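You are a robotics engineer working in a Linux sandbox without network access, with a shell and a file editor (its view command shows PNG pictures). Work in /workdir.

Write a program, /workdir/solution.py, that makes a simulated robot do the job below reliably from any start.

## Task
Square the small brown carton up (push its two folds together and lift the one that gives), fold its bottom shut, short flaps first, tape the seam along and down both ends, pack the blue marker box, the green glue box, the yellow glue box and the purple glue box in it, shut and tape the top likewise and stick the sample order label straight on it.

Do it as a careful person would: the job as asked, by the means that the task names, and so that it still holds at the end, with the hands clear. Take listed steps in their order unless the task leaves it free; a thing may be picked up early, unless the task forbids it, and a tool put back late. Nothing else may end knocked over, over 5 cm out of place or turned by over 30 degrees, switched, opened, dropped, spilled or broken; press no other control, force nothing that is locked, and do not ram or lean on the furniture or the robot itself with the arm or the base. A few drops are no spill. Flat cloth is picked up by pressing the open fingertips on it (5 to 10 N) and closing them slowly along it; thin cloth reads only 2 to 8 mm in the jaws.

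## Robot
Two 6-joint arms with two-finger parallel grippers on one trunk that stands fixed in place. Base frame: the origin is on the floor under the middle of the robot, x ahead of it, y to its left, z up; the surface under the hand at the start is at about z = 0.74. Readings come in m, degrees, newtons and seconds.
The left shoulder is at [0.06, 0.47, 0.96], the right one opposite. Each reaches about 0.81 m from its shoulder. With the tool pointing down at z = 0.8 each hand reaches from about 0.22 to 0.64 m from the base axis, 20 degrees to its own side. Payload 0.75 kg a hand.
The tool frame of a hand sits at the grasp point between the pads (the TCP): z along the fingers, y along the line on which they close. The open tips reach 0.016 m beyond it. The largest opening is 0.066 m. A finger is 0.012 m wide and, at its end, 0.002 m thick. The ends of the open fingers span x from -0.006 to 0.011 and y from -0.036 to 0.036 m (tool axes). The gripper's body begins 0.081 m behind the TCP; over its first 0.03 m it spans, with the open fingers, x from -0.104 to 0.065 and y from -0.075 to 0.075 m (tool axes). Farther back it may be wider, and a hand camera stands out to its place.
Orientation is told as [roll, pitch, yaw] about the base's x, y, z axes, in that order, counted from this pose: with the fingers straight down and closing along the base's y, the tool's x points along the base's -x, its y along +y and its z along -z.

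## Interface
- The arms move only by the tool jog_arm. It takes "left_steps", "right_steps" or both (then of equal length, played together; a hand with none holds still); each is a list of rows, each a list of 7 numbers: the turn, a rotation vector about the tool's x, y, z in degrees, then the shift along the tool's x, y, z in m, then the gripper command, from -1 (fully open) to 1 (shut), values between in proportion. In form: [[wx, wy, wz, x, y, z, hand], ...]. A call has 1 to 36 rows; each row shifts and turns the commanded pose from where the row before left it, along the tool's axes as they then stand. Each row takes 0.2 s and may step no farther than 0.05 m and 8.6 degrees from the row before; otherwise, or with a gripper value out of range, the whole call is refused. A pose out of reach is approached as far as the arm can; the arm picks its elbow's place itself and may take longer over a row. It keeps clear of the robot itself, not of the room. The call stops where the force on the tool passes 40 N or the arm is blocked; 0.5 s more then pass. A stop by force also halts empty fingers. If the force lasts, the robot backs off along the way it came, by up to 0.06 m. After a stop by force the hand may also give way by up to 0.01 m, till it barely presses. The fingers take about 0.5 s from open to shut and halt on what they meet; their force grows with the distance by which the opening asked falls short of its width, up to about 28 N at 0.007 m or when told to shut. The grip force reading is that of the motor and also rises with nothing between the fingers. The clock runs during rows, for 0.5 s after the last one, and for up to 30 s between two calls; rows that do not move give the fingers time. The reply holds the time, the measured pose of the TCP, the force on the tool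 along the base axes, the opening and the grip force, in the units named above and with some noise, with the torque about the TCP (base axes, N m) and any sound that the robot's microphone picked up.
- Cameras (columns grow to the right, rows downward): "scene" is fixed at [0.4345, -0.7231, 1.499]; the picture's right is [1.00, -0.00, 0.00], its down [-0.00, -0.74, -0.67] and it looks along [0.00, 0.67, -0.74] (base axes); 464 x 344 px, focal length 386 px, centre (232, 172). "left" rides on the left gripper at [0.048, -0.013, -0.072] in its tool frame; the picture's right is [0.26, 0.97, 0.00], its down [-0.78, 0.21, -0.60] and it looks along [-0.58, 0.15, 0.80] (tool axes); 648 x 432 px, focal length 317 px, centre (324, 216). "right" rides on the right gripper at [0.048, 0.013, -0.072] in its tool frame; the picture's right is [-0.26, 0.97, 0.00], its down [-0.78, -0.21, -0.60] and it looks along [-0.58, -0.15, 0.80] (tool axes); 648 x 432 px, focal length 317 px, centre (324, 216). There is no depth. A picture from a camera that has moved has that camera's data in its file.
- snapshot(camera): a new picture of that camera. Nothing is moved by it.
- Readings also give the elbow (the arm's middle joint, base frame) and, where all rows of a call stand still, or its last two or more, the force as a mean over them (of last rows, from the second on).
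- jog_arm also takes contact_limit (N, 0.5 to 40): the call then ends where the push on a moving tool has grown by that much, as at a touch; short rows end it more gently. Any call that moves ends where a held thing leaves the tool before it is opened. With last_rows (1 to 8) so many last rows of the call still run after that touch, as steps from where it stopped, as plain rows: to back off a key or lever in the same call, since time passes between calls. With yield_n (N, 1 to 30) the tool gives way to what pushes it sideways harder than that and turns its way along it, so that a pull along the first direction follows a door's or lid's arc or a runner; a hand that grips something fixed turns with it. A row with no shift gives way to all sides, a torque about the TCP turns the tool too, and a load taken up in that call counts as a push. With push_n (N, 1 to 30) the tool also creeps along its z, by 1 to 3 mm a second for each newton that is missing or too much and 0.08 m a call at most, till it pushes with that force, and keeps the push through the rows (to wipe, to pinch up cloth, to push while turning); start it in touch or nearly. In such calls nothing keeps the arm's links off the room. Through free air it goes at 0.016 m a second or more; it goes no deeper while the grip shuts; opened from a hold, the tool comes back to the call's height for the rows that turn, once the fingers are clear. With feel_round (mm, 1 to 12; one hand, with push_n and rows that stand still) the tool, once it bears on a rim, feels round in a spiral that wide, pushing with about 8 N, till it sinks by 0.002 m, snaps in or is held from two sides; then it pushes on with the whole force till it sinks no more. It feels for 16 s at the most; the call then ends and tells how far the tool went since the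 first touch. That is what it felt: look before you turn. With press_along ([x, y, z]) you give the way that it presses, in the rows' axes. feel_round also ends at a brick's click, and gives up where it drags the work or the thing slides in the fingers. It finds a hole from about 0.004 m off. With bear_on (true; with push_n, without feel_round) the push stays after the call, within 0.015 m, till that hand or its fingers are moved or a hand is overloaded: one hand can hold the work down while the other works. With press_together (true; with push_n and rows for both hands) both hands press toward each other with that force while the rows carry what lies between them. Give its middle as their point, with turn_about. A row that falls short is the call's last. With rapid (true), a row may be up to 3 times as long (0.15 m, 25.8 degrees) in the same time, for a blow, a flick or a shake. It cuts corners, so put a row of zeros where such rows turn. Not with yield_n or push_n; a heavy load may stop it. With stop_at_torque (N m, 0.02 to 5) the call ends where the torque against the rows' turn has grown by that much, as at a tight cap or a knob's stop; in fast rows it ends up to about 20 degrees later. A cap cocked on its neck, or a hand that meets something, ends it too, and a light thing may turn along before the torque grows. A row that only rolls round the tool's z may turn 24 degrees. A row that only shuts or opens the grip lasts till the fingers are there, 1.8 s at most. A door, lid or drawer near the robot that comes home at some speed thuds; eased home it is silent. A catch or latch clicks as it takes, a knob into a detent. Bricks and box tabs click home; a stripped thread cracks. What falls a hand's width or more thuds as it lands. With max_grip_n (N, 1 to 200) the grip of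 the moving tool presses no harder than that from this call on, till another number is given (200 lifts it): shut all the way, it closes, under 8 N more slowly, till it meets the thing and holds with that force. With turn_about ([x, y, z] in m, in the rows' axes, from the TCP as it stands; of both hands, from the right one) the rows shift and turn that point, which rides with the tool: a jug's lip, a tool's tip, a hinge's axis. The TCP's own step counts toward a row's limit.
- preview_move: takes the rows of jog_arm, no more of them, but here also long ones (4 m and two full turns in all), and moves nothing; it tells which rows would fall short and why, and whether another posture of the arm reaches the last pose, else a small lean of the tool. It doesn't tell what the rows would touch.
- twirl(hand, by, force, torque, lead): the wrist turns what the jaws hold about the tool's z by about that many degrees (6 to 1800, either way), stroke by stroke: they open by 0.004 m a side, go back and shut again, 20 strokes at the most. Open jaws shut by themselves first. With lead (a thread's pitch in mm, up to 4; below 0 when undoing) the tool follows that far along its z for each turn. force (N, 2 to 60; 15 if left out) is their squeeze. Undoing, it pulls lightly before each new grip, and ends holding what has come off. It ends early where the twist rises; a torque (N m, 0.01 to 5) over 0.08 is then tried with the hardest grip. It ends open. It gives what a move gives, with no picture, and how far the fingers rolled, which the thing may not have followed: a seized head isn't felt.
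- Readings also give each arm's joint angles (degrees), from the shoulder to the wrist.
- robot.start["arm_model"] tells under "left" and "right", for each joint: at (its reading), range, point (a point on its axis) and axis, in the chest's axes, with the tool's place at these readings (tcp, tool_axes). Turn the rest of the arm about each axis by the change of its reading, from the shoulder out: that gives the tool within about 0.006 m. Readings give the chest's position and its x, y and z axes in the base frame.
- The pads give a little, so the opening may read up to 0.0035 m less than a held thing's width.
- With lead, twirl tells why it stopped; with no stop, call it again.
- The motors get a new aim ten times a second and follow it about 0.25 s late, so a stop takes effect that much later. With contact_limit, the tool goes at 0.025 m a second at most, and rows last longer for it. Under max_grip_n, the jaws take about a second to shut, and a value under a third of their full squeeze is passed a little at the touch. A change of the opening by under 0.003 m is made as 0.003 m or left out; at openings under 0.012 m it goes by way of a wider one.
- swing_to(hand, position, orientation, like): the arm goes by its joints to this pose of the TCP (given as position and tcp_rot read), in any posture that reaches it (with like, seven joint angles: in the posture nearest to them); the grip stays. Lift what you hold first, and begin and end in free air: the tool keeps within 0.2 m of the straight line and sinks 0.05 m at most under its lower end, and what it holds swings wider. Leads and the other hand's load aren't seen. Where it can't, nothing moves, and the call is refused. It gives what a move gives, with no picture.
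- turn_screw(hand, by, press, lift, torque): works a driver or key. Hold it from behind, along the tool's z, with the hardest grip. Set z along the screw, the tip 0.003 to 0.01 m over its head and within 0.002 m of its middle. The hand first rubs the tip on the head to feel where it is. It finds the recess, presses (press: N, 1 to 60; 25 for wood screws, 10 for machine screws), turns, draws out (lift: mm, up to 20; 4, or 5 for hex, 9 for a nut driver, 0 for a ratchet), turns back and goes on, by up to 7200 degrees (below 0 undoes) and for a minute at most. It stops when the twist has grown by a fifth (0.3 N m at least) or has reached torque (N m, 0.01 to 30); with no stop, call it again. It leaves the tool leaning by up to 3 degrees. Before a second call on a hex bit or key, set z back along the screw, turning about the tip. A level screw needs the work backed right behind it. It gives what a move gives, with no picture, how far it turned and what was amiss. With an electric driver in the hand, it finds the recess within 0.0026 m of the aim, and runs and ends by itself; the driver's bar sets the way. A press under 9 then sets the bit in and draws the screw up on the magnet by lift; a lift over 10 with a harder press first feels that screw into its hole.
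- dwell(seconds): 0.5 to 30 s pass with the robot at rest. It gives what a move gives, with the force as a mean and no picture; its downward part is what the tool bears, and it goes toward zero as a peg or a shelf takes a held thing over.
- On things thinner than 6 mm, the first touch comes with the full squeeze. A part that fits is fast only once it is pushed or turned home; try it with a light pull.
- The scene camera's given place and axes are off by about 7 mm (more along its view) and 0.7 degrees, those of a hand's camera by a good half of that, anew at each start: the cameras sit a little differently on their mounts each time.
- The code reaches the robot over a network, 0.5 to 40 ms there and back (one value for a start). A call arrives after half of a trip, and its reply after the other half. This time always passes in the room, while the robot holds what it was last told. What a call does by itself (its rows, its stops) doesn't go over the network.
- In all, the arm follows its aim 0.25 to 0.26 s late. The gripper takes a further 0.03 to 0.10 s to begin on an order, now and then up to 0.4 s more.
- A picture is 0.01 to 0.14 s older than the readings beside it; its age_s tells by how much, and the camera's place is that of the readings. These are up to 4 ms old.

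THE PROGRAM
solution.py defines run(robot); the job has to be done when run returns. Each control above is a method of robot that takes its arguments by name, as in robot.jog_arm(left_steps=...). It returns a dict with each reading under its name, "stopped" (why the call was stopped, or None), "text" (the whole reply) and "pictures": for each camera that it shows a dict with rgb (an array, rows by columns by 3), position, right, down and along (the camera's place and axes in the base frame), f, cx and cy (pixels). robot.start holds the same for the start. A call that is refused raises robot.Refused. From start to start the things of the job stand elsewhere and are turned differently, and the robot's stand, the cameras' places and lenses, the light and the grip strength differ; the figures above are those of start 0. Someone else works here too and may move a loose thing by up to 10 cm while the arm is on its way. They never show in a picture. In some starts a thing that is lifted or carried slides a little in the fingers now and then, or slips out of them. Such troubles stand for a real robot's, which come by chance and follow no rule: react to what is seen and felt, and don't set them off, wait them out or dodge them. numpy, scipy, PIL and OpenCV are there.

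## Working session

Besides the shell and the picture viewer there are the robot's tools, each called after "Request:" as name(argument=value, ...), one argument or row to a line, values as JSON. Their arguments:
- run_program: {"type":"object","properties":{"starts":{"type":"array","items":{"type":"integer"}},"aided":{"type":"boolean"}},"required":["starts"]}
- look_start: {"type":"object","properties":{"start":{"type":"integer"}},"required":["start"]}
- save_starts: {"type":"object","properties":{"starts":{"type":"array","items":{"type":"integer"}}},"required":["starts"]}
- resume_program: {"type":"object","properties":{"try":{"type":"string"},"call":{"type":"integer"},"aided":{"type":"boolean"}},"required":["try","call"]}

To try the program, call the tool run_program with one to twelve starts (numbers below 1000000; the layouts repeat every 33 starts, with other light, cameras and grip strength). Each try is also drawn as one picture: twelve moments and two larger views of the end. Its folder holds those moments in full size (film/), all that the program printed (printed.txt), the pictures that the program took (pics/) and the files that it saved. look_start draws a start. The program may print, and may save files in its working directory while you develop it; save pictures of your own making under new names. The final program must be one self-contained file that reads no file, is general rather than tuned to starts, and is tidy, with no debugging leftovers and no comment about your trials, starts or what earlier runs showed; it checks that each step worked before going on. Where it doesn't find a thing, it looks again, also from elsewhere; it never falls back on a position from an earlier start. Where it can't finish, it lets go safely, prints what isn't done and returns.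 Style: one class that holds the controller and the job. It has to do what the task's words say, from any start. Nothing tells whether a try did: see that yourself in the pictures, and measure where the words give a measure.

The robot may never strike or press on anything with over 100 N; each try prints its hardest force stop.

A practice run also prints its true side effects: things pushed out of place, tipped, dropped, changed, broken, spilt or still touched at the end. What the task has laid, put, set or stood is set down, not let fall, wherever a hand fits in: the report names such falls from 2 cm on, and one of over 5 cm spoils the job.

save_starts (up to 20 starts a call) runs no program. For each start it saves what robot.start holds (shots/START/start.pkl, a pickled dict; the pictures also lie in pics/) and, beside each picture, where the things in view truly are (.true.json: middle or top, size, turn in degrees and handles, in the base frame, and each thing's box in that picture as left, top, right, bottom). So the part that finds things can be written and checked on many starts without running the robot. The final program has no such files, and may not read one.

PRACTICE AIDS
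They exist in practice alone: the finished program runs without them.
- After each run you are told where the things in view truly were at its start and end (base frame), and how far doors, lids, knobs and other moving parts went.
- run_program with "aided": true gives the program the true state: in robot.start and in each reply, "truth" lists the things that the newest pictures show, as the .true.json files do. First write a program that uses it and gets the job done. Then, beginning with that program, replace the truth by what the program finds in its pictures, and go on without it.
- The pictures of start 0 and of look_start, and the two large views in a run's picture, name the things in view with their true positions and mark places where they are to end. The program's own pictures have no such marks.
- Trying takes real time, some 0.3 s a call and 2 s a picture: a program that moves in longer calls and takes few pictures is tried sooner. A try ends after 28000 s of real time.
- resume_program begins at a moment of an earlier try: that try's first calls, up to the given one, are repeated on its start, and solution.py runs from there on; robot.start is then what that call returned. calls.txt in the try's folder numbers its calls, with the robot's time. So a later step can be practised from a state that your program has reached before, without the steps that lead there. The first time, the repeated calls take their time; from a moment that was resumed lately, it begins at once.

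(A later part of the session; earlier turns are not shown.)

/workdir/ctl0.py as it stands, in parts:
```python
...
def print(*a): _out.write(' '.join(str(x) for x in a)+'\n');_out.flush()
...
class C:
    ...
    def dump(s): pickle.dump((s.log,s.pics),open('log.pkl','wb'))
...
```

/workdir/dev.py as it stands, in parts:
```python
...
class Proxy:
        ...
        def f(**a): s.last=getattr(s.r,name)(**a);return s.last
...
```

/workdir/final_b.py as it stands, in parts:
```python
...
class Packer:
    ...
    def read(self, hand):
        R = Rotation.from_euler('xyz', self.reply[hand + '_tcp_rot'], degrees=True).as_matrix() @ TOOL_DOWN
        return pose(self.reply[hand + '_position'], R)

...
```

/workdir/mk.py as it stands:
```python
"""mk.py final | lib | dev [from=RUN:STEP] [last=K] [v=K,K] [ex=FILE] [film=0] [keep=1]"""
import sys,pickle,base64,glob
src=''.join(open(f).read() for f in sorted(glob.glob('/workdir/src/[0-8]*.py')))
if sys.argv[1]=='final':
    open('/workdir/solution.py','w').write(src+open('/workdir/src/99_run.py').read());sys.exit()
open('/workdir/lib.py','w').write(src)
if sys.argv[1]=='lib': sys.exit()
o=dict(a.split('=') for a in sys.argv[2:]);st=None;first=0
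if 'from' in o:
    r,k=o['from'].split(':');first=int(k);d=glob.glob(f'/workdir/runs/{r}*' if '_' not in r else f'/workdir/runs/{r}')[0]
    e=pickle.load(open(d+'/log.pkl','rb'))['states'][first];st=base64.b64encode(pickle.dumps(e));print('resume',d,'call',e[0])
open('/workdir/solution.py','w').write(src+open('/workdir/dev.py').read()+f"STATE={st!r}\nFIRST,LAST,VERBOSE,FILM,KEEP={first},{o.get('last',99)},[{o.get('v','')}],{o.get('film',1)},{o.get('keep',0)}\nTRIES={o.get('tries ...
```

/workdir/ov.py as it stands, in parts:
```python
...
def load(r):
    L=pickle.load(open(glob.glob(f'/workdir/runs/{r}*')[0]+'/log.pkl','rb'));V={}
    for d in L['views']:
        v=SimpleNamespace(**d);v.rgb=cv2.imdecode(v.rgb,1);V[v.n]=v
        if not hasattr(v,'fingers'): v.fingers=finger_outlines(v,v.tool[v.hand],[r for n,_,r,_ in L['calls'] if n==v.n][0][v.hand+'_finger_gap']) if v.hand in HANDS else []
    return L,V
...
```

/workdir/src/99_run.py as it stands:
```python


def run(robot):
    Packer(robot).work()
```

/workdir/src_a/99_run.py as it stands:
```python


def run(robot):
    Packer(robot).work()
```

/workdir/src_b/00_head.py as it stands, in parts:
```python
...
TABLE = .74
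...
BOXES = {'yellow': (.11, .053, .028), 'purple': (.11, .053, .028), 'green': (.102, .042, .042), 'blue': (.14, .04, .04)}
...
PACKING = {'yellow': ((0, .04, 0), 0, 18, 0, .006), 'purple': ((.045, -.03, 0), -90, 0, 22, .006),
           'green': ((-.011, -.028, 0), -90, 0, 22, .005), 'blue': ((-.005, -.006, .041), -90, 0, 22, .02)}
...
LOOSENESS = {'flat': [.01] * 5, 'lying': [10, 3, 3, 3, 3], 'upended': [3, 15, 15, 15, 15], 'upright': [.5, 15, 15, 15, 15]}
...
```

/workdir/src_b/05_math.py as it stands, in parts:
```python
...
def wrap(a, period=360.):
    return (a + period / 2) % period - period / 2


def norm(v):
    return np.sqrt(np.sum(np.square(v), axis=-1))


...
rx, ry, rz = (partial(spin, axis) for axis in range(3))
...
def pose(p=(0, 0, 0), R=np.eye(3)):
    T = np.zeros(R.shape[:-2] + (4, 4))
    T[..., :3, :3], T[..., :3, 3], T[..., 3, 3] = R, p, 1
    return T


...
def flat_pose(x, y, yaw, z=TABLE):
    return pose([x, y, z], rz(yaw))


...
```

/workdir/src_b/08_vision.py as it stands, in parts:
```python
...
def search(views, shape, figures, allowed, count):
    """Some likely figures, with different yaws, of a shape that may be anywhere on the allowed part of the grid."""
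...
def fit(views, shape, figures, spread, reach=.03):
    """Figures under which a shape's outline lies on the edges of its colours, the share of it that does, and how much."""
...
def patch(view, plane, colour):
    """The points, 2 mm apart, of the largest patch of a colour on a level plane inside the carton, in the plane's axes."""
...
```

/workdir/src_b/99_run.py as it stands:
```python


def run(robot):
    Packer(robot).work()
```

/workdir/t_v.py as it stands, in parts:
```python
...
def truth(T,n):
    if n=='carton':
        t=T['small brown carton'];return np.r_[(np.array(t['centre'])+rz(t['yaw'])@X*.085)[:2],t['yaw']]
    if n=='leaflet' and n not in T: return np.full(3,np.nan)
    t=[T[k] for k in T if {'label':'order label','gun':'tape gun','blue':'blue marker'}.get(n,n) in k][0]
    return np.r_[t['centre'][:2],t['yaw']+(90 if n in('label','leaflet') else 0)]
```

```bash
cd /workdir && cat dev.py; wc -l runs/144_start409/calls.txt; ls runs/144_start409/pics | tail -40
```

```text
import pickle,base64,traceback,time
np.set_printoptions(precision=3,suppress=True,linewidth=200)
_out=open('out.txt','w')
def print(*a): _out.write(' '.join(str(x) for x in a)[:400 if 'Trying' not in a[0] else 130]+'\n');_out.flush()
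def I(v): return '('+','.join(str(int(round(x))) for x in v)+')'
LOG=SimpleNamespace(n=0,T={},states={},views=[],step=0,calls=[],film=[],fits=[])
def true_place(T,n,stance):
    try:
        if n=='carton':
            P={k[19:]:t for k,t in T.items() if k.startswith('small brown carton')};t=P['']
            if stance=='flat': return np.r_[(np.array(t['centre'])+rz(t['yaw'])@X*.085)[:2],t['yaw']]
            W={k:np.array(P[k+' wall']['centre']) for k in('left','right','back') if k+' wall' in P};o=np.array(t['centre'])
            if 'back' in W: return np.r_[((o+W['back'])/2)[:2],t['yaw']]
            return None
        t=[T[k] for k in T if {'label':'order label','gun':'tape gun','blue':'blue marker'}.get(n,n) in k][0]
        return np.r_[t['centre'][:2],t['yaw']+(90 if n=='label' else 0)]
    except (KeyError,IndexError): return None
class Dev(Packer):
    def call(s,name,**a):
        if s.rehearsal: return None
        s.robot.last={'text':'','stopped':'refused'}
        try: return Packer.call(s,name,**a)
        finally: s.log(name,s.robot.last)
    def log(s,name,r):
        LOG.n+=1
        if name=='snapshot': LOG.now={t['name']:t for t in r.get('truth',[])};LOG.T.update(LOG.now)
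        LOG.calls.append((LOG.n,name,{k:v for k,v in s.reply.items() if k not in('pictures','text','truth')},dict(s.goal)))
        if r.get('stopped'): print('STOP',LOG.n,r['stopped'][:110])
        if 'short by' in r['text']: print('SHORT',LOG.n,[l[:200] for l in r['text'].split('\n') if 'short by' in l])
        h=[l[:60] for l in r['text'].split('\n') if l.startswith('heard')]
        if h: print('   ',LOG.n,*h)
    def picture(s,hand):
        v=Packer.picture(s,hand)
        if LOG.step or KEEP: LOG.views.append(dict(vars(v),odds={},rgb=cv2.imencode('.png',v.rgb)[1],n=LOG.n,step=LOG.step,truth=LOG.now,tool={h:s.tool(h) for h in HANDS},place=dict(s.place),stance=s.stance,held=dict(s.held)))
        return v
    def recognise(s,name,views,within,*a):
        b=s.place.get(name);LOG.fits=[];ok=Packer.recognise(s,name,views,within,*a);f=s.place.get(name);t=true_place(LOG.T,name,s.stance)
        if (LOG.step and (within or name!='carton')) or not ok: print('  see',LOG.n,name,'' if ok else 'NOT',*([] if f is None else [I(np.r_[f[:2]*1e3,f[2:]]),'' if b is None else 'moved'+I(np.r_[(f-b)[:2]*1e3,f[2]-b[2]]),'' if t is None else 'err'+I(np.r_[(f[:2]-t[:2])*1e3,wrap(f[2]-t[2],180)])]),*['%.2f %d'%(x.share,x.count) for x in sorted(LOG.fits,key=lambda x:-x.share)[:2]],*[s.stance,len(LOG.fits)]*(len(LOG.fits)>1))
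        return ok
    def find_label(s):
        if s.rehearsal: return Packer.find_label(s)
        f=Packer.find_label(s);print('  label',None if f is None else I(f*[1e3,1e3,1]),'%.2f %d'%(LOG.fits[-1].share,LOG.fits[-1].count));return f
    def inspect(s,*h,**k):
        LOG.fits=[];ok=Packer.inspect(s,*h,**k)
        if LOG.fits:
            f=max(LOG.fits,key=lambda f:f.count*f.share);o='';t=LOG.T.get('blue tape gun')
            if t and s.held[h[0]].name=='gun':
                W=inverse(s.tool(RIGHT)@s.held[RIGHT].pose);a,b=carry(W,t['centre']),carry(W,t['handles'][0])-(-.094,-.017,0);o='true roller'+I((a+1.5*(a-b)*[0,1,1])*1e3)+' centre'+I(a*1e3)
            print('  inspect',LOG.n,I(f.figures*[1e3,1e3,1e3,1,1,1]),'%.2f %d'%(f.share,f.count),o)
        return ok
    def confirm(s,*a):
        try:
            LOG.fits=[];b=s.place[a[0]]
            try: return Packer.confirm(s,*a)
            finally:
                for f in LOG.fits: print('  conf',LOG.n,a[0],I((f.figures-b)[:3]*[1e3,1e3,1]),f.count,f.wrong)
        except Trouble as e:
            if not LENIENT: raise
            print('  (would stop)',e)
    def look_inside(s,n):
        if s.rehearsal: return Packer.look_inside(s,n)
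        u=9,9
        try: u=Packer.look_inside(s,n);return u
        finally:
            f=true_place(LOG.T,'carton','upright');o=f'  inside {n[0]}={u[0]*1e3:.0f},{u[1]*1e3:.0f}'
            for b in BOXES:
                t=[t for k,t in LOG.now.items() if k.startswith(b) and 'box' in k]
                if t and f is not None and b not in s.world: f[2]=wrap(f[2],180);o+=' '+b[0]+I(np.r_[carry(inverse(flat_pose(*f)),t[0]['centre'])*1e3,wrap(t[0]['yaw']-f[2],180),t[0]['tilt']])
            print(o)
    def cstr(s):
        o=''
        for t in sorted(LOG.now.values(),key=lambda t:t['name']):
            n=t['name']
            if n=='small brown carton': o=f"B{I(np.array(t['centre'])*1e3)} y{t['yaw']:.0f} t{t['tilt']} "+o
            elif 'now' in t and (abs(t['now'])>2.5) and 'back wall' not in n and 'right wall' not in n: o+=''.join(w[0] for w in n.split()[3:] if w!='flap').upper()+f"{t['now']:.0f} "
        return o
    def tell(s,tag='',hands=HANDS,snap=True):
        if s.rehearsal: return
        if snap: LOG.film.append((LOG.n+1,LOG.step,cv2.imencode('.jpg',s.call('snapshot',camera='scene')['pictures']['scene']['rgb'])[1]))
        o=f'[{LOG.n}] {tag} '
        for h in hands: o+=f"{h[0].upper()}{I(s.tool(h)[:3,3]*1e3)} e{I((s.tool(h)-s.target(h))[:3,3]*1e3)} F{I(s.reply[h+'_ft_force'])} g{s.opening(h)*1e3:.0f}| "
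        if snap and getattr(s.held[RIGHT],'name','')=='gun' and RIGHT in hands and 'blue tape gun' in LOG.now:
            t=LOG.now['blue tape gun'];T=s.tool(RIGHT);y=T[:3,1]*np.sign(s.held[RIGHT].pose[1,1]);d=np.array(t['centre'])-t['handles'][0];x=unit(d-y*(d@y))
            G=pose(t['centre'],np.c_[x,y,np.cross(x,y)])@pose(R=rz(np.degrees(np.arcsin(d@y/norm(d))-np.arcsin(.017/norm(d)))));W=inverse(s.rim()@pose(.002*Z))
            o+='roller'+I(carry(W@G,ROLLER)*1e3)+' model'+I(carry(W@T@s.held[RIGHT].pose,ROLLER)*1e3)+' '
        print(o+(s.cstr() if snap else ''))
    def move(s,*marks,**o):
        try: Packer.move(s,*marks,**o)
        finally:
            if LOG.step in VERBOSE and not s.rehearsal: s.tell('',[h for h in HANDS if any(h in m for m in marks)])
    def follow(s,*a):
        f=Packer.follow(s,*a);s.tell(f'follow {f*1e3:.0f}',[RIGHT]);return f
    def route(s,h,end,k):
        c=s.clearance(h,end)
        if c<.012: print('  tight',h,'%.0f'%(c*1e3))
        return Packer.route(s,h,end,k)
    def perform(s,action,variants=((),),hands=HANDS,touching=()):
        def told(*v):
            a,w=(v[1].func,v[1].args) if v and isinstance(v[-1],partial) else (action,v)
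            if not s.rehearsal: print('  do',getattr(a,'__name__',None) or a.func.__name__,str([x if isinstance(x,(str,int)) else round(float(x),3) for x in w if np.isscalar(x)]),[s.flip[h] for h in hands])
            return action(*v)
        return Packer.perform(s,told,variants,hands,touching)
    def attempt(s,title,step):
        if title not in s.steps(): return Packer.attempt(s,title,step)
        k=list(s.steps()).index(title)
        if k<FIRST: return True

        LOG.step=k;LOG.states[k]=(LOG.n,pickle.dumps({k:v for k,v in vars(s).items() if k not in('robot','reply')}),pickle.dumps(LOG.T))
        if k>LAST: raise KeyboardInterrupt
        print(f'== {k} {title} n{LOG.n} t{s.reply["time"]:.0f}')
        try: return Packer.attempt(s,title,step)
        finally:
            if FILM: s.tell('end',[])
_fit=fit
def fit(*a,**k):
    f=_fit(*a,**k);LOG.fits.append(f);return f
class Proxy:
    def __init__(s,r): s.r=r;s.start=r.start;s.Refused=r.Refused
    def __getattr__(s,name):
        def f(**a): s.last=getattr(s.r,name)(**a);return s.last
        return f
def run(robot):
    c=Dev(Proxy(robot))
    if STATE:
        n,st,T=pickle.loads(base64.b64decode(STATE));LOG.n=n;vars(c).update(pickle.loads(st));LOG.T=pickle.loads(T);c.home=c.home or dict(c.place)
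    try: job(c)
    except KeyboardInterrupt: pass
    except Exception: _out.write(traceback.format_exc()[-700:])
    finally:
        print('time',c.reply['time'],'calls',LOG.n);pickle.dump(vars(LOG),open('log.pkl','wb'))
def job(c): c.work()
561 runs/144_start409/calls.txt
490_left.json
490_left.png
491_right.json
491_right.png
492_scene.json
492_scene.png
495_scene.json
495_scene.png
511_left.json
511_left.png
512_right.json
512_right.png
513_scene.json
513_scene.png
516_scene.json
516_scene.png
532_left.json
532_left.png
533_right.json
533_right.png
534_scene.json
534_scene.png
537_scene.json
537_scene.png
553_left.json
553_left.png
554_right.json
554_right.png
555_scene.json
555_scene.png
558_scene.json
558_scene.png
574_left.json
574_left.png
575_right.json
575_right.png
576_scene.json
576_scene.png
579_scene.json
579_scene.png
```

```bash
cd /workdir && python3 mk.py dev tries=3 last=14
```

```text
(no output)
```

Request:
run_program(
  starts=[409],
  aided=true,
)

```text
start 409: the program ran to its end; ended at 801 s after 430 calls; force stops 0; side effects: none; picture: runs/145_start409/film.png
truly, at the start (base frame, m): small brown carton middle [0.48, 0.075, 0.742], turned -90.0 degrees; blue marker box middle [0.534, 0.261, 0.76], turned 159.0 degrees; green glue box middle [0.647, 0.401, 0.761], turned 89.0 degrees; yellow glue box middle [0.415, 0.478, 0.754], turned 133.0 degrees; purple glue box middle [0.543, 0.452, 0.754], turned -76.0 degrees; sample order label middle [0.575, -0.31, 0.815], turned -90.0 degrees; small brown carton back bottom flap middle [0.386, -0.095, 0.752], turned to 0.0 degrees (shut 90.0, open 0.0); small brown carton back wall middle [0.48, -0.095, 0.752], turned to 178.0 degrees (shut 90.0, open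 0.0); small brown carton front bottom flap middle [0.386, 0.075, 0.742], turned to 0.0 degrees (shut 90.0, open 0.0); small brown carton left bottom flap middle [0.39, 0.11, 0.749], turned to 0.0 degrees (shut 90.0, open 0.0); small brown carton left wall middle [0.48, 0.11, 0.749], turned to 2.0 degrees (shut 90.0, open 0.0); small brown carton back top flap middle [0.574, -0.095, 0.752], turned to 0.0 degrees (shut 90.0, open 0.0); small brown carton front top flap middle [0.574, 0.075, 0.742], turned to 0.0 degrees (shut 90.0, open 0.0); small brown carton left top flap middle [0.57, 0.11, 0.749], turned to 0.0 degrees (shut 90.0, open 0.0); label feeder middle [0.601, -0.31, 0.777], turned -90.0 degrees
truly, at the end (base frame, m): small brown carton middle [0.35, -0.134, 0.792], turned 160.0 degrees; blue marker box middle [0.365, -0.06, 0.806], turned 70.0 degrees; yellow glue box middle [0.403, 0.001, 0.761], turned 160.0 degrees; purple glue box middle [0.401, -0.089, 0.761], turned 71.0 degrees; sample order label middle [0.575, -0.31, 0.815], turned -90.0 degrees; small brown carton front top flap middle [0.345, -0.148, 0.884], turned to -19.6 degrees (shut 90.0, open 0.0); small brown carton back top flap middle [0.41, 0.044, 0.884], turned to -19.6 degrees (shut 90.0, open 0.0); small brown carton right top flap middle [0.303, -0.023, 0.829], turned to 103.7 degrees (shut 90.0, open 0.0); small brown carton back wall middle [0.405, 0.031, 0.792], turned to 91.9 degrees (shut 90.0, open 0.0); small brown carton left top flap middle [0.452, -0.081, 0.829], turned to 103.7 degrees (shut 90.0, open 0.0); small brown carton right wall middle [0.264, -0.009, 0.792], turned to 88.1 degrees (shut 90.0, open 0.0); small brown carton left wall middle [0.492, -0.094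, 0.792], turned to 88.1 degrees (shut 90.0, open 0.0); small brown carton right bottom flap middle [0.305, -0.023, 0.746], turned to 90.0 degrees (shut 90.0, open 0.0); small brown carton back bottom flap middle [0.39, -0.01, 0.742], turned to 90.2 degrees (shut 90.0, open 0.0); small brown carton left bottom flap middle [0.451, -0.08, 0.746], turned to 90.0 degrees (shut 90.0, open 0.0); blue tape gun middle [0.497, -0.447, 0.769], turned 10.0 degrees
truly, parts that move: small brown carton back bottom flap turns from 90 (shut) to 0 (open) degrees: 0 at the start, -0.2 to 90.7 on the way, 90.2 at the end; small brown carton back wall turns from 90 (shut) to 0 (open) degrees: 178 at the start, 45.9 to 178 on the way, 91.9 at the end; small brown carton front bottom flap turns from 90 (shut) to 0 (open) degrees: 0 at the start, -0.4 to 90.7 on the way, 90.2 at the end; small brown carton left bottom flap turns from 90 (shut) to 0 (open) degrees: 0 at the start, -0.2 to 172 on the way, 90 at the end; small brown carton left wall turns from 90 (shut) to 0 (open) degrees: 2 at the start, 2 to 134.1 on the way, 88.1 at the end; small brown carton back top flap turns from 90 (shut) to 0 (open) degrees: 0 at the start, -40.1 to 2 on the way, -19.6 at the end; small brown carton front top flap turns from 90 (shut) to 0 (open) degrees: 0 at the start, -39.6 to 3.4 on the way, -19.6 at the end; small brown carton left top flap turns from 90 (shut) to 0 (open) degrees: 0 at the start, -38.6 to 172 on the way, 103.7 at the end
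```

```bash
cd /workdir && sed -n '/== 10/,$p' runs/145_start409/out.txt | grep -v "conf\|tight" | cut -c1-170; grep -h "inside" runs/14[13]_*/out.txt | awk '{print $2}' | tr '\n' ' ' | cut -c1-1500
```

```text
== 10 pack the yellow box n280 t528
  do pick [0, 0, 0] [0]
  inspect 291 (-3,1,2,0,-1,0) 0.97 121 
  do lower [0, 0] [0]
  inspect 294 (0,0,1,0,0,0) 0.88 68 
  inside y=11,18 y(6,44,25,0,1)
  do shove [0, 0] [0]
  inside y=9,32 y(6,59,24,0,1)
[310] end B(335,-48,792) y155 t90 BB90 BT-20 FT-20 LT-19 LW88 RB93 RT-19 
== 11 pack the purple box n310 t580
  do pick [180, 22, -10] [0]
  inspect 320 (1,1,4,0,-1,0) 0.98 59 
  do lower [6, 0] [0]
  inspect 323 (0,0,1,0,1,0) 0.87 61 
  inside p=48,-84 y(5,58,22,0,0) p(42,-28,21,-87,0)
[333] end B(332,-54,792) y154 t90 BB90 BT-20 FT-20 LT-19 LW88 RB90 RT-19 
== 12 pack the green box n333 t623
  do pick [0, 22, -10] [0]
Trying to pack the green box: the green is not where it was
  see 350 green  (662,400,89) moved(1,5,0) err(15,-1,0) 0.94 80
  do pick [0, 22, -10] [0]
  inspect 363 (1,0,3,0,-2,0) 0.98 56 
  do lower [0, 0] [0]
  inspect 366 (1,0,3,0,1,0) 0.99 72 
  inside p=44,-84 y(5,58,22,0,0) p(42,-28,21,-87,0) g(-13,-33,25,-89,0)
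  do nudge [12, 180] [0]
  inside p=36,-84 y(5,58,21,-1,0) p(34,-28,21,-89,0) g(-14,-33,25,-89,0)
  inside g=-11,-84 y(5,58,21,-1,0) p(34,-28,21,-89,0) g(-14,-33,25,-89,0)
[388] end B(329,-53,792) y154 t90 BB90 BT-20 FT-20 LT-19 LW88 RB90 RT-19 
== 13 pack the blue box n388 t727
  do pick [0, 22, 0] [0]
  inspect 397 (-1,1,3,0,-2,0) 0.99 111 
  do lower [0, 0] [0]
  inspect 400 (2,0,4,0,1,0) 0.89 70 
  inside b=-8,-84 y(5,58,21,-1,0) p(34,-28,21,-89,0) g(-14,-33,25,-89,0) b(-8,-13,66,-90,0)
  inside p=36,-84 y(5,58,21,-1,0) p(34,-28,21,-89,0) g(-14,-33,25,-89,0) b(-8,-13,66,-90,0)
[415] end B(329,-53,792) y154 t90 BB90 BT-20 FB90 FT-20 LT-19 LW88 RB90 RT-19 
== 14 fold the short top flaps n415 t773
  do action [0, 18] [0, 0]
  see 428 carton  (385,-55,-21,91,-21,99,-9,100) moved(-1,0,-1) err(7,-3,-1) 0.86 247
[430] end B(350,-134,792) y160 t90 BB90 BT-20 FT-20 LB90 LT104 LW88 RB90 RT104 
time 801.2 calls 430
y=1,18 y=1,32 p=46,-84 p=44,-84 p=34,-84 g=-15,-76 b=-4,-84 p=34,-84 y=9,14 y=-9,16 y=13,20 y=3,18 y=7,30 p=44,-84 p=52,-84 p=36,-84 g=-13,-76 b=0,-76 p=36,-84 y=9,18 y=-1,22 y=-3,32 p=48,-84 p=56,-84 p=38,-84 g=-11,-76 b=-4,-74 p=36,-84 y=3,14 y=3,30 p=44,-84 p=48,-84 p=36,-84 g=-13,-76 b=-4,-74 p=36,-84 y=7,14 y=9,30 y=-1,30 y=3,30 p=48,-84 p=44,-84 p=36,-84 g=-13,-76 b=0,-76 p=32,-84 y=7,18 y=5,32 p=46,-84 p=52,-84 p=38,-84 g=-11,-74 b=-6,-76 p=38,-84 y=9,14 y=-5,16 y=-5,32 p=48,-84 p=50,-84 p=36,-84 g=-13,-76 b=-4,-76 p=36,-84 y=3,20 y=3,30 p=44,-84 p=54,-84 p=34,-84 g=-15,-74 b=-6,-76 p=34,-84 y=9,18 y=-5,20 y=-5,32 p=50,-84 p=48,-84 p=38,-84 g=-11,-76 b=-8,-76 p=36,-84 y=9,16 y=-7,18 y=-5,30 p=46,-84 p=52,-84 p=34,-84 g=-15,-76 b=-2,-76 p=36,-84 y=-1,20 y=-3,32 y=3,32 y=3,30 p=44,-84 p=50,-84 p=38,-84 g=-13,-74 b=-6,-74 p=34,-84 y=7,18 y=7,30 p=46,-84 p=48,-84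 p=34,-84 g=-13,-76 b=0,-76 p=36,-84 y=7,16 y=11,32 p=48,-84 p=44,-84 p=36,-84 g=-13,-78 b=-5,-76 p=36,-84 y=5,14 y=5,30 p=50,-84 p=54,-84 p=36,-84 g=-13,-76 b=-6,-76 p=36,-84 y=1,16 y=3,30 p=46,-84 p=48,-84 p=32,-84 g=-15,-76 b=0,-70 p=36,-84 y=5,16 y=3,30 p=46,-84 p=46,-84 p=26,-84 g=-21,-76 g=-19,-76 b=2,-74 p=28,-84 y=7,18 y=9,32 p=46,-84 p=46,-84 p=36,-84 g=-13,-76 b=-4,-82 p=36,-84 y=15,16 y=3,20 y=-1,32 p=46,-84 p=48,-84 p=36,-84 g=-15,-76 b=-4,-76 p=36,-84 y=3,10 y=3,30 p=44,-84 p=50,-84 p=36,-84 g=-13,-76 b=-6,-74 p=34,-84 y=9,16 y=9,32 p=48,-84 p=52,-84 p=38,-84 g=-11,-84 b=-2,-82 p=36,-84 
```

```bash
cd /workdir && grep -n "snapshot\|dwell" runs/144_start409/calls.txt | sed -n '100,160p' | cut -c1-120; head -3 runs/144_start409/calls.txt | cut -c1-200
```

```text
378:378 723.0 s snapshot
382:382 730.7 s snapshot
385:385 737.6 s snapshot
386:386 737.6 s snapshot
393:393 751.5 s snapshot
396:396 760.2 s snapshot
399:399 765.7 s snapshot
402:402 776.0 s dwell
415:415 798.0 s snapshot
416:416 798.0 s snapshot
417:417 798.1 s snapshot
420:420 804.2 s snapshot
423:423 814.4 s dwell
436:436 836.5 s snapshot
437:437 836.5 s snapshot
438:438 837.6 s snapshot
441:441 844.1 s snapshot
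444:444 854.3 s dwell
457:457 876.4 s snapshot
458:458 876.4 s snapshot
459:459 876.5 s snapshot
462:462 882.7 s snapshot
465:465 893.0 s dwell
478:478 914.6 s snapshot
479:479 914.7 s snapshot
480:480 914.7 s snapshot
483:483 921.2 s snapshot
486:486 931.4 s dwell
499:499 953.5 s snapshot
500:500 953.5 s snapshot
501:501 953.6 s snapshot
504:504 960.1 s snapshot
507:507 970.4 s dwell
520:520 992.2 s snapshot
521:521 992.2 s snapshot
522:522 992.3 s snapshot
525:525 998.8 s snapshot
528:528 1009.0 s dwell
541:541 1031.1 s snapshot
542:542 1031.1 s snapshot
543:543 1031.2 s snapshot
546:546 1037.6 s snapshot
549:549 1047.8 s dwell
1 2.6 s jog_arm
2 3.3 s swing_to
3 6.6 s jog_arm
```

```bash
cd /workdir && cat > solution.py <<'EOF'
import numpy as np
def run(robot):
    T={}
    for cam in ('left','scene','right'):
        r=robot.snapshot(camera=cam)
        for t in r['truth']: T[t['name']]=t
    for n,t in T.items(): print(n,t['centre'],t['yaw'],t['tilt'],t.get('now'))
EOF
sed -n '385,404p' runs/144_start409/calls.txt
```

```text
385 737.6 s snapshot
386 737.6 s snapshot
387 740.2 s jog_arm
388 742.3 s jog_arm
389 744.2 s jog_arm
390 745.3 s jog_arm
391 748.0 s jog_arm
392 751.5 s jog_arm
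393 751.5 s snapshot
394 759.3 s jog_arm
395 760.2 s jog_arm
396 760.2 s snapshot
397 762.4 s jog_arm
398 765.7 s jog_arm
399 765.7 s snapshot
400 770.7 s jog_arm
401 772.5 s jog_arm
402 776.0 s dwell
403 777.9 s jog_arm
404 779.4 s jog_arm
```

Request:
resume_program(
  try="144_start409",
  call=396,
  aided=true,
)

```text
start 409: the program crashed; ended at 760 s after 3 calls; force stops 0; side effects: none; picture: runs/146_start409/film.png
truly, at the start (base frame, m): small brown carton middle [0.48, 0.075, 0.742], turned -90.0 degrees; blue marker box middle [0.534, 0.261, 0.76], turned 159.0 degrees; green glue box middle [0.647, 0.401, 0.761], turned 89.0 degrees; yellow glue box middle [0.415, 0.478, 0.754], turned 133.0 degrees; purple glue box middle [0.543, 0.452, 0.754], turned -76.0 degrees; sample order label middle [0.575, -0.31, 0.815], turned -90.0 degrees; small brown carton back bottom flap middle [0.386, -0.095, 0.752], turned to 0.0 degrees (shut 90.0, open 0.0); small brown carton back wall middle [0.48, -0.095, 0.752], turned to 178.0 degrees (shut 90.0, open 0.0); small brown carton front bottom flap middle [0.386, 0.075, 0.742], turned to 0.0 degrees (shut 90.0, open 0.0); small brown carton left bottom flap middle [0.39, 0.11, 0.749], turned to 0.0 degrees (shut 90.0, open 0.0); small brown carton left wall middle [0.48, 0.11, 0.749], turned to 2.0 degrees (shut 90.0, open 0.0); small brown carton back top flap middle [0.574, -0.095, 0.752], turned to 0.0 degrees (shut 90.0, open 0.0); small brown carton front top flap middle [0.574, 0.075, 0.742], turned to 0.0 degrees (shut 90.0, open 0.0); small brown carton left top flap middle [0.57, 0.11, 0.749], turned to 0.0 degrees (shut 90.0, open 0.0); label feeder middle [0.601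, -0.31, 0.777], turned -90.0 degrees
truly, at the end (base frame, m): small brown carton middle [0.334, -0.044, 0.792], turned 150.0 degrees; blue marker box middle [0.358, 0.025, 0.806], turned 60.0 degrees; green glue box middle [0.348, 0.014, 0.765], turned -117.0 degrees; yellow glue box middle [0.409, 0.08, 0.761], turned 150.0 degrees; purple glue box middle [0.39, -0.007, 0.761], turned 63.0 degrees; sample order label middle [0.575, -0.31, 0.815], turned -90.0 degrees; small brown carton back top flap middle [0.421, 0.122, 0.884], turned to -18.6 degrees (shut 90.0, open 0.0); small brown carton right top flap middle [0.255, 0.1, 0.88], turned to -20.1 degrees (shut 90.0, open 0.0); small brown carton front top flap middle [0.327, -0.057, 0.884], turned to -19.4 degrees (shut 90.0, open 0.0); small brown carton left top flap middle [0.493, -0.034, 0.88], turned to -19.5 degrees (shut 90.0, open 0.0); small brown carton back wall middle [0.414, 0.11, 0.792], turned to 92.3 degrees (shut 90.0, open 0.0); small brown carton right wall middle [0.268, 0.093, 0.792], turned to 87.7 degrees (shut 90.0, open 0.0); small brown carton left wall middle [0.48, -0.028, 0.792], turned to 87.7 degrees (shut 90.0, open 0.0); small brown carton back bottom flap middle [0.393, 0.072, 0.742], turned to 90.3 degrees (shut 90.0, open 0.0); small brown carton right bottom flap middle [0.306, 0.073, 0.746], turned to 90.0 degrees (shut 90.0, open 0.0); small brown carton front bottom flap middle [0.355, -0.007, 0.742], turned to 90.3 degrees (shut 90.0, open 0.0)
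truly, parts that move: small brown carton back bottom flap turns from 90 (shut) to 0 (open) degrees: 0 at the start, 0 to 90.6 on the way, 90.3 at the end; small brown carton back wall turns from 90 (shut) to 0 (open) degrees: 178 at the start, 45.7 to 178 on the way, 92.3 at the end; small brown carton front bottom flap turns from 90 (shut) to 0 (open) degrees: 0 at the start, -0.1 to 90.7 on the way, 90.3 at the end; small brown carton left bottom flap turns from 90 (shut) to 0 (open) degrees: 0 at the start, 0 to 172 on the way, 90 at the end; small brown carton left wall turns from 90 (shut) to 0 (open) degrees: 2 at the start, 2 to 134.3 on the way, 87.7 at the end; small brown carton back top flap turns from 90 (shut) to 0 (open) degrees: 0 at the start, -38.3 to 1.3 on the way, -18.6 at the end; small brown carton front top flap turns from 90 (shut) to 0 (open) degrees: 0 at the start, -39.3 to 3.4 on the way, -19.4 at the end; small brown carton left top flap turns from 90 (shut) to 0 (open) degrees: 0 at the start, -39.3 to 0 on the way, -19.5 at the end
small brown carton [0.334, -0.044, 0.792] 150.0 90 None
blue marker box [0.358, 0.025, 0.806] 60.0 0 None
Traceback (most recent call last):
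  File "solution.py", line 7, in run
    for n,t in T.items(): print(n,t['centre'],t['yaw'],t['tilt'],t.get('now'))
                                  ~^^^^^^^^^^
KeyError: 'centre'
```

```bash
cd /workdir && cp final_b.py solution.py && cat > t_in6.py <<'EOF'
import glob,re,numpy as np
D={k:[] for k in 'ypgb'};fin={k:[] for k in 'ypgb'}
for d in sorted(glob.glob('runs/1[34]*_start*')):
    try: L=open(d+'/out.txt').read().split('\n')
    except: continue
    last={}
    for l in L:
        m=re.match(r'\s+inside (\w)=(-?\d+),(-?\d+) (.*)',l)
        if m:
            T={a:list(map(int,b.split(','))) for a,b in re.findall(r'(\w)\(([-\d,]+)\)',m[4])}
            k=m[1]
            if k in T and int(m[2])<1000 and d>'runs/133': D[k].append(int(m[2])-T[k][0])
            last.update(T)
    lw=[re.search(r'LW(\d+)',l) for l in L if 'end B' in l]
    lw=[x[1] for x in lw if x]
    blocked=sum('in the way of a short' in l for l in L)
    if len(last)==4 and d>'runs/137': print(d[5:],' '.join(f'{k}{last[k][0]:+3d}/{last[k][3]%180 if k!="y" else last[k][3]:3d}' for k in 'ypgb'),'LW',lw[9:15],'BLOCKED' if blocked else '')
for k in D: print(k,len(D[k]),np.mean(D[k]).round(1),np.std(D[k]).round(1),np.percentile(D[k],[0,5,95,100]))
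EOF
python3 t_in6.py; grep -n "def patch" -A22 src/08_vision.py; grep -n "def recognise" -A45 src/30_see.py
```

```text
138_start366 y +4/  0 p+33/ 92 g-14/ 92 b -2/ 91 LW ['88', '88', '88', '88', '88', '88'] 
138_start368 y +2/  0 p+27/ 91 g-33/ 91 b +8/ 91 LW ['88', '88', '88'] BLOCKED
138_start372 y +2/  0 p+33/ 91 g-15/ 91 b -2/ 90 LW ['89', '89', '89', '89', '89', '89'] 
138_start378 y +3/  0 p+35/ 92 g-13/ 92 b -4/ 90 LW ['88', '88', '88', '88', '88', '88'] 
138_start380 y +0/  0 p+33/ 90 g-14/ 90 b -2/ 90 LW ['90', '90', '90', '90', '90', '90'] 
138_start383 y +2/  0 p+37/ 89 g-11/ 89 b -4/ 90 LW ['88', '88', '88', '88', '88', '88'] 
138_start387 y -4/  0 p+33/ 92 g-14/ 92 b -8/ 91 LW ['88', '88', '88', '88', '88', '88'] 
138_start389 y +2/  0 p+35/ 92 g-13/ 92 b -8/ 91 LW ['88', '88', '88', '88', '88', '88'] 
139_start368 y +3/  0 p+34/ 92 g-13/ 92 b -3/ 90 LW [] 
140_start368 y +2/  0 p+32/ 94 g-18/ 94 b -3/ 90 LW [] 
141_start338 y -3/  0 p+33/ 92 g-14/ 92 b -3/ 90 LW ['88', '88', '88', '88', '88', '88'] 
141_start339 y +2/  0 p+35/ 90 g-13/ 90 b -1/ 90 LW ['88', '88', '88', '88', '88', '88'] 
141_start340 y -9/  0 p+34/ 92 g-14/ 92 b -5/ 91 LW ['88', '88', '88', '88', '88', '88'] 
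141_start341 y +0/  0 p+34/ 91 g-13/ 92 b -5/ 90 LW ['88', '88', '88', '88', '88', '88'] 
141_start342 y +0/  0 p+35/ 90 g-17/ 89 b +0/ 90 LW ['88', '88', '88', '88', '88', '88'] 
141_start343 y +0/  0 p+35/ 90 g-13/ 90 b -8/ 90 LW ['88', '88', '88', '88', '88', '88'] 
141_start344 y-10/  0 p+34/ 92 g-14/ 92 b -6/ 90 LW ['88', '88', '88', '88', '88', '88'] 
141_start346 y +0/  0 p+34/ 91 g-14/ 91 b -4/ 90 LW ['88', '88', '88', '88', '88', '88'] 
141_start348 y -8/  0 p+35/ 91 g-12/ 91 b -6/ 91 LW ['88', '88', '88', '88', '88', '88'] 
141_start349 y-10/  0 p+34/ 92 g-14/ 92 b -4/ 91 LW ['88', '88', '88'] BLOCKED
142_start346 y-21/  0 p+34/ 91 g-14/ 91 b -2/ 90 LW [] BLOCKED
143_start363 y +0/  0 p+36/ 90 g-12/ 91 b -5/ 91 LW ['88', '88', '88', '88', '88', '88'] 
143_start364 y +4/  0 p+34/ 91 g-14/ 91 b -1/ 90 LW ['88', '88', '88', '88', '88', '88'] 
143_start365 y +6/  0 p+34/ 91 g-14/ 91 b -7/ 91 LW ['88', '88', '88', '88', '88', '88'] 
143_start367 y +3/ -1 p+34/ 91 g-14/ 91 b -7/ 90 LW ['88', '88', '88', '88', '88', '88'] 
143_start369 y -2/  0 p+33/ 91 g-15/ 91 b -3/ 90 LW ['88', '88', '88', '88', '88', '88'] 
143_start370 y +0/  0 p+26/ 90 g-22/ 90 b -1/ 91 LW ['88', '88', '88', '88', '88', '88'] 
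143_start371 y +3/  0 p+34/ 92 g-14/ 92 b -6/ 90 LW ['88', '88', '88', '88', '88', '88'] 
143_start373 y -3/  0 p+33/ 92 g-14/ 92 b -6/ 90 LW ['88', '88', '88', '88', '88', '88'] 
143_start374 y -1/  0 p+34/ 90 g-14/ 90 b -6/ 90 LW ['88', '88', '88', '88', '89', '89'] 
143_start375 y +5/  0 p+35/ 91 g-13/ 91 b -4/ 91 LW ['88', '88', '88', '88', '88', '88'] 
145_start409 y +5/ -1 p+34/ 91 g-14/ 91 b -8/ 90 LW ['88', '88', '88'] 
y 85 4.0 1.6 [0.  1.2 7.  7. ]
p 147 1.6 1.6 [-3.  -1.7  4.   6. ]
g 39 0.7 1.5 [-2.  -1.   3.1  4. ]
b 50 -1.0 4.1 [-19.    -9.3    2.55   3.  ]
164:def patch(view, plane, colour):
165-    """The points, 2 mm apart, of the largest patch of a colour on a level plane inside the carton, in the plane's axes."""
166-    points = np.mgrid[-.118:.119:.002, -.086:.087:.002, 0:1].T[0]
167-    rgb = np.log(sample(cv2.GaussianBlur(view.rgb, (0, 0), 1), project(view, carry(plane, points))) + 8.)
168-    tint = rgb[..., ::2] - rgb[..., 1:2]
169-    nearest = norm(tint[..., None, :] - np.median(tint, axis=(0, 1)) - list(TINTS.values())).argmin(-1)
170-    seen = cv2.morphologyEx(cv2.medianBlur(np.uint8(nearest == list(TINTS).index(colour)), 3), cv2.MORPH_CLOSE, np.ones((7, 7)))
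171-    count, labels = cv2.connectedComponents(seen)
172-    return max((points[labels == k] for k in range(1, count)), key=len, default=np.zeros((0, 3)))
173-
174-
175-def table_top(views):
176-    """A block over that part of the table which holds the things."""
177-    seen = overhead(views, 'table', TABLE) > .2
178-    x, y = GRID[:, 0, 0], GRID[0, :, 1]
179-    near = x[np.argmax(seen[:, np.abs(y + .02) < .57].mean(1) > .2)]
180-    across = y[seen[(x > near) & (x < .7)].mean(0) > .25]
181-    return block([near, across.min(initial=-.5), 0], [.8, across.max(initial=.4), 1])
63:    def recognise(self, name, views, within, least=.65):
64-        """Find a thing in pictures, with at least this share of its outline in place."""
65-        fits = []
66-        for stance, figures in self.guesses(name, views, within):
67-            found = fit(views, self.shape(name, stance), figures, self.spread(name, stance))
68-            if found.share > least and found.count > 25:
69-                fits.append((found, stance))
70-                if found.share > .85 and found.count > 40:
71-                    break
72-        if fits:
73-            found, self.stance = max(fits, key=lambda f: f[0].count * f[0].share ** 2)
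74-            self.note(name, found.figures)
75-        return bool(fits)
76-
77-    def watch(self, name, hands=HANDS):
78-        """Look at a thing from the sides, and from elsewhere if it isn't found there."""
79-        if self.rehearsal:
80-            return
81-        views, hands = [], [h for h in hands if not self.held[h]]
82-        self.park(*(h for h in HANDS if h not in hands))
83-        self.gap.update({h: OPEN for h in hands})
84-        for offset, within, least in ((-.08, .26, .33), .15, .72), ((-.2, .15, .4), .3, .65), ((.05, .3, .4), 2, .55):
85-            point = np.mean(self.world[name], axis=(0, 1))
86-            self.travel({h: self.vantage(h, point, np.array(offset) * (1, SIDE[h], 1)) for h in hands})
87-            views += [self.picture(h) for h in hands]
88-            if self.recognise(name, views, within, least):
89-                self.align_scene()
90-                return
91-        raise Trouble(f'the {name} is not to be seen')
92-
93-    def confirm(self, name, camera='scene'):
94-        """With the hands over a thing, see that it is still there. What was doubted in this step has been looked at anew."""
95-        if self.rehearsal:
96-            return None
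97-        view, spread = self.picture(camera), self.spread(name)
98-        spread[3:] /= 10
99-        found = fit([view], self.shape(name), self.place[name], spread, .02)
100-        change = found.figures - self.place[name]
101-        there = found.wrong < found.count * (1 + (name == 'gun')) + 10 and norm(change[:2]) < .012 and abs(change[2]) < 6
102-        if not there and (name, camera) not in self.alarms:
103-            self.alarms.add((name, camera))
104-            self.doubtful.add(name)
105-            raise Trouble(f'the {name} is not where it was')
106-        if there and camera in HANDS and found.share > .8:
107-            self.note(name, found.figures)
108-        return view
```

```bash
cd /workdir && ls -la runs/1[34]*/log.pkl | awk '{print $5/1e6,$9}' | tail -50 | awk '{printf "%s:%d ", substr($2,6,12), $1}'; echo; cat t_in5.py; grep -h -A3 "do nudge" runs/13[2-9]_*/out.txt runs/14*/out.txt | grep -B0 "inside y\|nudge" | head -5; python3 - <<'EOF'
import glob,re
for d in sorted(glob.glob('/workdir/runs/1[34]*_start*')):
    try: L=[l for l in open(d+'/out.txt').read().split('\n') if re.match(r'\s+(inside|do nudge|do shove)',l)]
    except: continue
    for a,b,c in zip(L,L[1:],L[2:]):
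        if 'nudge' in b and 'inside y' in a: print(d[14:],a[9:45],'|',b[5:],'|',c[9:45])
EOF
```

```text
130_start316:4 131_start321:37 131_start323:39 131_start324:36 131_start325:40 131_start326:39 132_start327:34 132_start330:40 132_start331:37 132_start332:32 132_start355:35 133_start329:5 134_start329:6 135_start329:8 136_start333:4 136_start334:34 136_start335:38 136_start336:39 136_start337:34 137_start333:7 138_start366:38 138_start378:36 139_start368:10 140_start368:9 141_start339:40 141_start340:38 141_start341:39 141_start342:35 141_start343:40 141_start344:37 141_start346:37 142_start346:30 143_start363:35 143_start364:43 143_start365:44 143_start367:37 143_start369:37 143_start370:41 143_start371:42 143_start373:44 143_start374:41 143_start375:35 145_start409:30 
from ov import *
import re
def tp(T):
    P={k[19:]:t for k,t in T.items() if k.startswith('small brown carton')};t=P['']
    return np.array(t['centre']),t['yaw']
R={}
for d in sorted(glob.glob('runs/128_*')+glob.glob('runs/13[12]_*')):
    L,V=load(d[5:]);T={}
    for n in sorted(V):
        v=V[n];T.update(v.truth)
        if v.hand!=LEFT or not 10<=v.step<=13 or v.held[LEFT]: continue
        c=v.place['carton']
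        if norm(v.pose[:2,3]-c[:2])>.06 or v.pose[2,3]<1.1: continue
        f=fit([v],partial(carton_shape,'upright'),c,np.array([.03,.03,15]+LOOSENESS['upright'])).figures
        o,yaw=tp(T);W=np.array(T['small brown carton back wall']['centre']) if 0 else None
        yaw=wrap(yaw,180);mid=o+rz(yaw)@[0,.08675,0]+rz(yaw)@X*.003*0
        for b in BOXES:
            t=[t for k,t in v.truth.items() if k.startswith(b) and 'box' in k]
            if not t or norm(np.array(t[0]['centre'])[:2]-mid[:2])>.09: continue
            top=TABLE+.007+PACKING[b][0][2]+BOXES[b][2]
            a=patch(v,flat_pose(*f[:3],top),b).T[0]
            if len(a)<300: continue
            x=((np.array(t[0]['centre'])-mid)@rz(yaw))[0];half=BOXES[b][0 if b=='yellow' else 1]/2
            R.setdefault((b,v.step),[]).append([np.percentile(a,[5,95]).mean()-x,np.percentile(a,95)-.9*half-x,np.percentile(a,98)-half-x])
for k,e in sorted(R.items()):
    e=np.array(e)*1e3;print(k,len(e),'mean',e.mean(0).round(1),'sd',e.std(0).round(1),'min',e.min(0).round(),'max',e.max(0).round())
  do nudge [12, 180] [0]
--
  inside y=-1,34 y(-4,59,31,0,3)
--
  do nudge [12, 180] [0]
131_start326 y=11,32 y(7,58,30,-1,3) | nudge [20, 180] [0] | y=-2,30 y(-6,58,30,-1,3)
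132_start327 y=8,32 y(4,58,31,0,3) | nudge [12, 180] [0] | y=-1,34 y(-4,59,31,0,3)
136_start336 y=11,14 y(5,42,30,1,3) | nudge [20, 180] [0] | y=-3,20 y(-5,51,30,-9,4)
136_start362 y=9,18 y(5,44,30,0,3) | nudge [20, 180] [0] | y=-3,20 y(-5,48,30,-5,3)
141_start339 y=9,14 y(3,42,32,0,3) | nudge [20, 180] [0] | y=-9,16 y(-10,46,32,-7,4)
141_start339 y=-9,16 y(-10,46,32,-7,4) | nudge [12, 180] [0] | y=13,20 y(7,49,31,-6,4)
141_start339 y=13,20 y(7,49,31,-6,4) | nudge [20, 180] [0] | y=3,18 y(1,49,30,-9,4)
141_start340 y=9,18 y(3,46,29,2,4) | nudge [20, 180] [0] | y=-1,22 y(-8,51,29,-7,4)
141_start342 y=9,30 y(4,58,24,0,1) | nudge [12, 180] [0] | y=-1,30 y(-1,58,23,0,0)
141_start344 y=9,14 y(4,40,33,1,1) | nudge [20, 180] [0] | y=-5,16 y(-11,45,32,-7,4)
141_start348 y=9,18 y(7,44,23,1,0) | nudge [12, 180] [0] | y=-5,20 y(-6,48,22,-5,0)
141_start349 y=9,16 y(2,45,31,0,3) | nudge [20, 180] [0] | y=-7,18 y(-9,49,32,-7,3)
142_start346 y=5,16 y(2,42,28,0,1) | nudge [12, 180] [0] | y=-17,18 y(-18,50,26,-10,2)
143_start363 y=-3,32 y(-5,59,22,0,0) | nudge [12, 180] [0] | y=3,32 y(0,58,22,0,0)
143_start373 y=15,16 y(10,43,31,0,3) | nudge [20, 180] [0] | y=3,20 y(-1,49,30,-8,4)
```

```bash
cd /workdir && python3 mk.py lib && cat ov.py | head -40; cat > t_in7.py <<'EOF'
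from ov import *
import re
rows=[]
for d in sorted(glob.glob('runs/13[1-9]_*')+glob.glob('runs/14*')):
    try: L,V=load(d[5:])
    except Exception as e: continue
    T={}
    for n in sorted(V):
        v=V[n];T.update(v.truth)
        if v.hand!=LEFT or not 10<=v.step<=13 or v.held[LEFT]: continue
        c=v.place['carton']
        if norm(v.pose[:2,3]-c[:2])>.06 or v.pose[2,3]<1.1: continue
        try:
            o=np.array(T['small brown carton']['centre']);yaw=wrap(T['small brown carton']['yaw'],180)
            l,r=[np.array(v.truth[f'small brown carton {k} wall']['centre']) for k in('left','right')]
        except KeyError: continue
        lw=T['small brown carton left wall']['now']
        mid=(l+r)/2
        F=fit([v],partial(carton_shape,'upright'),c,np.array([.03,.03,15]+LOOSENESS['upright']));f=F.figures
        e=((np.r_[f[:2],0]-mid)@rz(yaw))[:2]
        for b in BOXES:
            t=[t for k,t in v.truth.items() if k.startswith(b) and 'box' in k]
            if not t or norm(np.array(t[0]['centre'])[:2]-mid[:2])>.09: continue
            top=TABLE+.007+PACKING[b][0][2]+BOXES[b][2]
            a,ac,_=patch(v,flat_pose(*f[:3],top),b).T
            if len(a)<300: continue
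            x,y,_=((np.array(t[0]['centre'])-mid)@rz(yaw));half=BOXES[b][0 if b=='yellow' else 1]/2
            rows.append(dict(run=d[5:],n=n,b=b,step=v.step,x=x,y=y,z=t[0]['centre'][2],lw=lw,e=e,ey=wrap(f[2]-yaw,180),far=np.percentile(a,98)-half-x,near=np.percentile(a,2)+half-x,mean=a.mean()-x,med=np.median(a)-x,cnt=len(a),shear=f[3],size=t[0]['size']))
pickle.dump(rows,open('/tmp/rows.pkl','wb'))
for b in BOXES:
  for st in range(10,14):
    R=[r for r in rows if r['b']==b and r['step']==st]
    if not R: continue
    print(b,st,len(R),R[0]['size'],*[f"{k} {np.mean([r[k] for r in R])*1e3:.1f}±{np.std([r[k] for r in R])*1e3:.1f}" for k in('far','near','mean')],'both %.1f±%.1f'%(np.mean([(r['far']+r['near'])/2e-3 for r in R]),np.std([(r['far']+r['near'])/2e-3 for r in R])),'carton err',(np.mean([r['e'] for r in R],0)*1e3).round(1),(np.std([r['e'] for r in R],0)*1e3).round(1),'yaw %.1f±%.1f'%(np.mean([r['ey'] for r in R]),np.std([r['ey'] for r in R])))
EOF
OMP_NUM_THREADS=1 python3 t_in7.py
```

```text
"""ov.py RUN n,n,... [cols scale] : hand views with the outline of the noted shapes; green = on colour edge"""
import sys,glob,pickle,lib
from lib import *
from t_v import mont
def load(r):
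    L=pickle.load(open(glob.glob(f'/workdir/runs/{r}*')[0]+'/log.pkl','rb'));V={}
    for d in L['views']:
        v=SimpleNamespace(**d);v.rgb=cv2.imdecode(v.rgb,1);V[v.n]=v
        if not hasattr(v,'fingers'): v.fingers=finger_outlines(v,v.tool[v.hand],[r for n,_,r,_ in L['calls'] if n==v.n][0][v.hand+'_finger_gap']) if v.hand in HANDS else []
    return L,V
def draw(im,v,sh):
    for col,parts in sh.items():
        px=project(v,np.array(parts));w,nr=outline(px,im.shape[:2]);P=(w@px.reshape(-1,3))[:,:2]
        if not len(P): continue
        i,o=(sample(odds(v,col),(P+k*nr)[None])[0] for k in(-4,4))
        for p,a,b in zip(P,i,o): cv2.circle(im,tuple(np.int32(p*4)),6,(0,255,0) if min(a,-b)>.4 else(255,0,0) if a<-.5 else(255,0,255) if b>.5 else(255,255,0),-1,cv2.LINE_AA,2)
    return im
def shapes(v,names):
    S=[]
    for n in names:
        if n=='held': S+=[posed_shape(h.name,v.tool[k]@h.pose) for k,h in v.held.items() if h]
        else: S.append(carton_shape(v.stance,v.place[n]) if n=='carton' else resting_shape(n,v.place[n]))
    return S
if __name__=='__main__':
    L,V=load(sys.argv[1]);W=[]
    for a in sys.argv[2].split(','):
        n,*names=a.split(':');v=V[int(n)];im=v.rgb.copy()
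        for sh in shapes(v,names or['carton']): draw(im,v,sh)
        W.append(im)
    mont(W,'/workdir/v/a.png',int(sys.argv[3]) if len(sys.argv)>3 else 2,float(sys.argv[4]) if len(sys.argv)>4 else 1.)
yellow 10 86 [0.11, 0.053, 0.028] far 4.3±1.4 near 2.4±1.5 mean 3.5±1.2 both 3.3±1.2 carton err [-1.4 -0.5] [3.5 2.7] yaw 0.7±0.5
yellow 11 35 [0.11, 0.053, 0.028] far 4.0±1.4 near 3.0±1.4 mean 3.2±1.0 both 3.5±1.1 carton err [-1.3 -0.2] [3.7 2.8] yaw 0.6±0.5
yellow 12 113 [0.11, 0.053, 0.028] far 1.9±1.9 near 1.7±1.7 mean 2.2±1.5 both 1.8±1.5 carton err [-0.3 -0. ] [3.9 2.7] yaw 0.4±0.5
yellow 13 65 [0.11, 0.053, 0.028] far 3.1±2.7 near 1.4±2.7 mean 5.3±9.4 both 2.2±2.2 carton err [-0.5  0.3] [4.2 2.9] yaw 0.3±0.5
purple 11 35 [0.11, 0.053, 0.028] far 2.3±1.0 near 0.3±1.3 mean 1.3±0.9 both 1.3±1.0 carton err [-1.3 -0.2] [3.7 2.8] yaw 0.6±0.5
purple 12 113 [0.11, 0.053, 0.028] far 1.0±1.6 near 2.6±2.3 mean 1.8±1.6 both 1.8±1.6 carton err [-0.3 -0. ] [3.9 2.7] yaw 0.4±0.5
purple 13 65 [0.11, 0.053, 0.028] far 0.4±1.6 near 17.5±4.8 mean 9.2±2.7 both 9.0±2.7 carton err [-0.5  0.3] [4.2 2.9] yaw 0.3±0.5
green 12 113 [0.102, 0.042, 0.042] far 1.2±1.8 near -0.4±1.8 mean 0.5±1.6 both 0.4±1.7 carton err [-0.3 -0. ] [3.9 2.7] yaw 0.4±0.5
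green 13 19 [0.102, 0.042, 0.042] far -28.0±3.2 near 0.8±1.6 mean -13.7±2.2 both -13.6±2.3 carton err [-0.9  0.9] [4.3 2. ] yaw 0.4±0.5
blue 13 65 [0.14, 0.04, 0.04] far 0.8±1.5 near -0.8±1.4 mean 0.1±1.4 both -0.0±1.3 carton err [-0.5  0.3] [4.2 2.9] yaw 0.3±0.5
```

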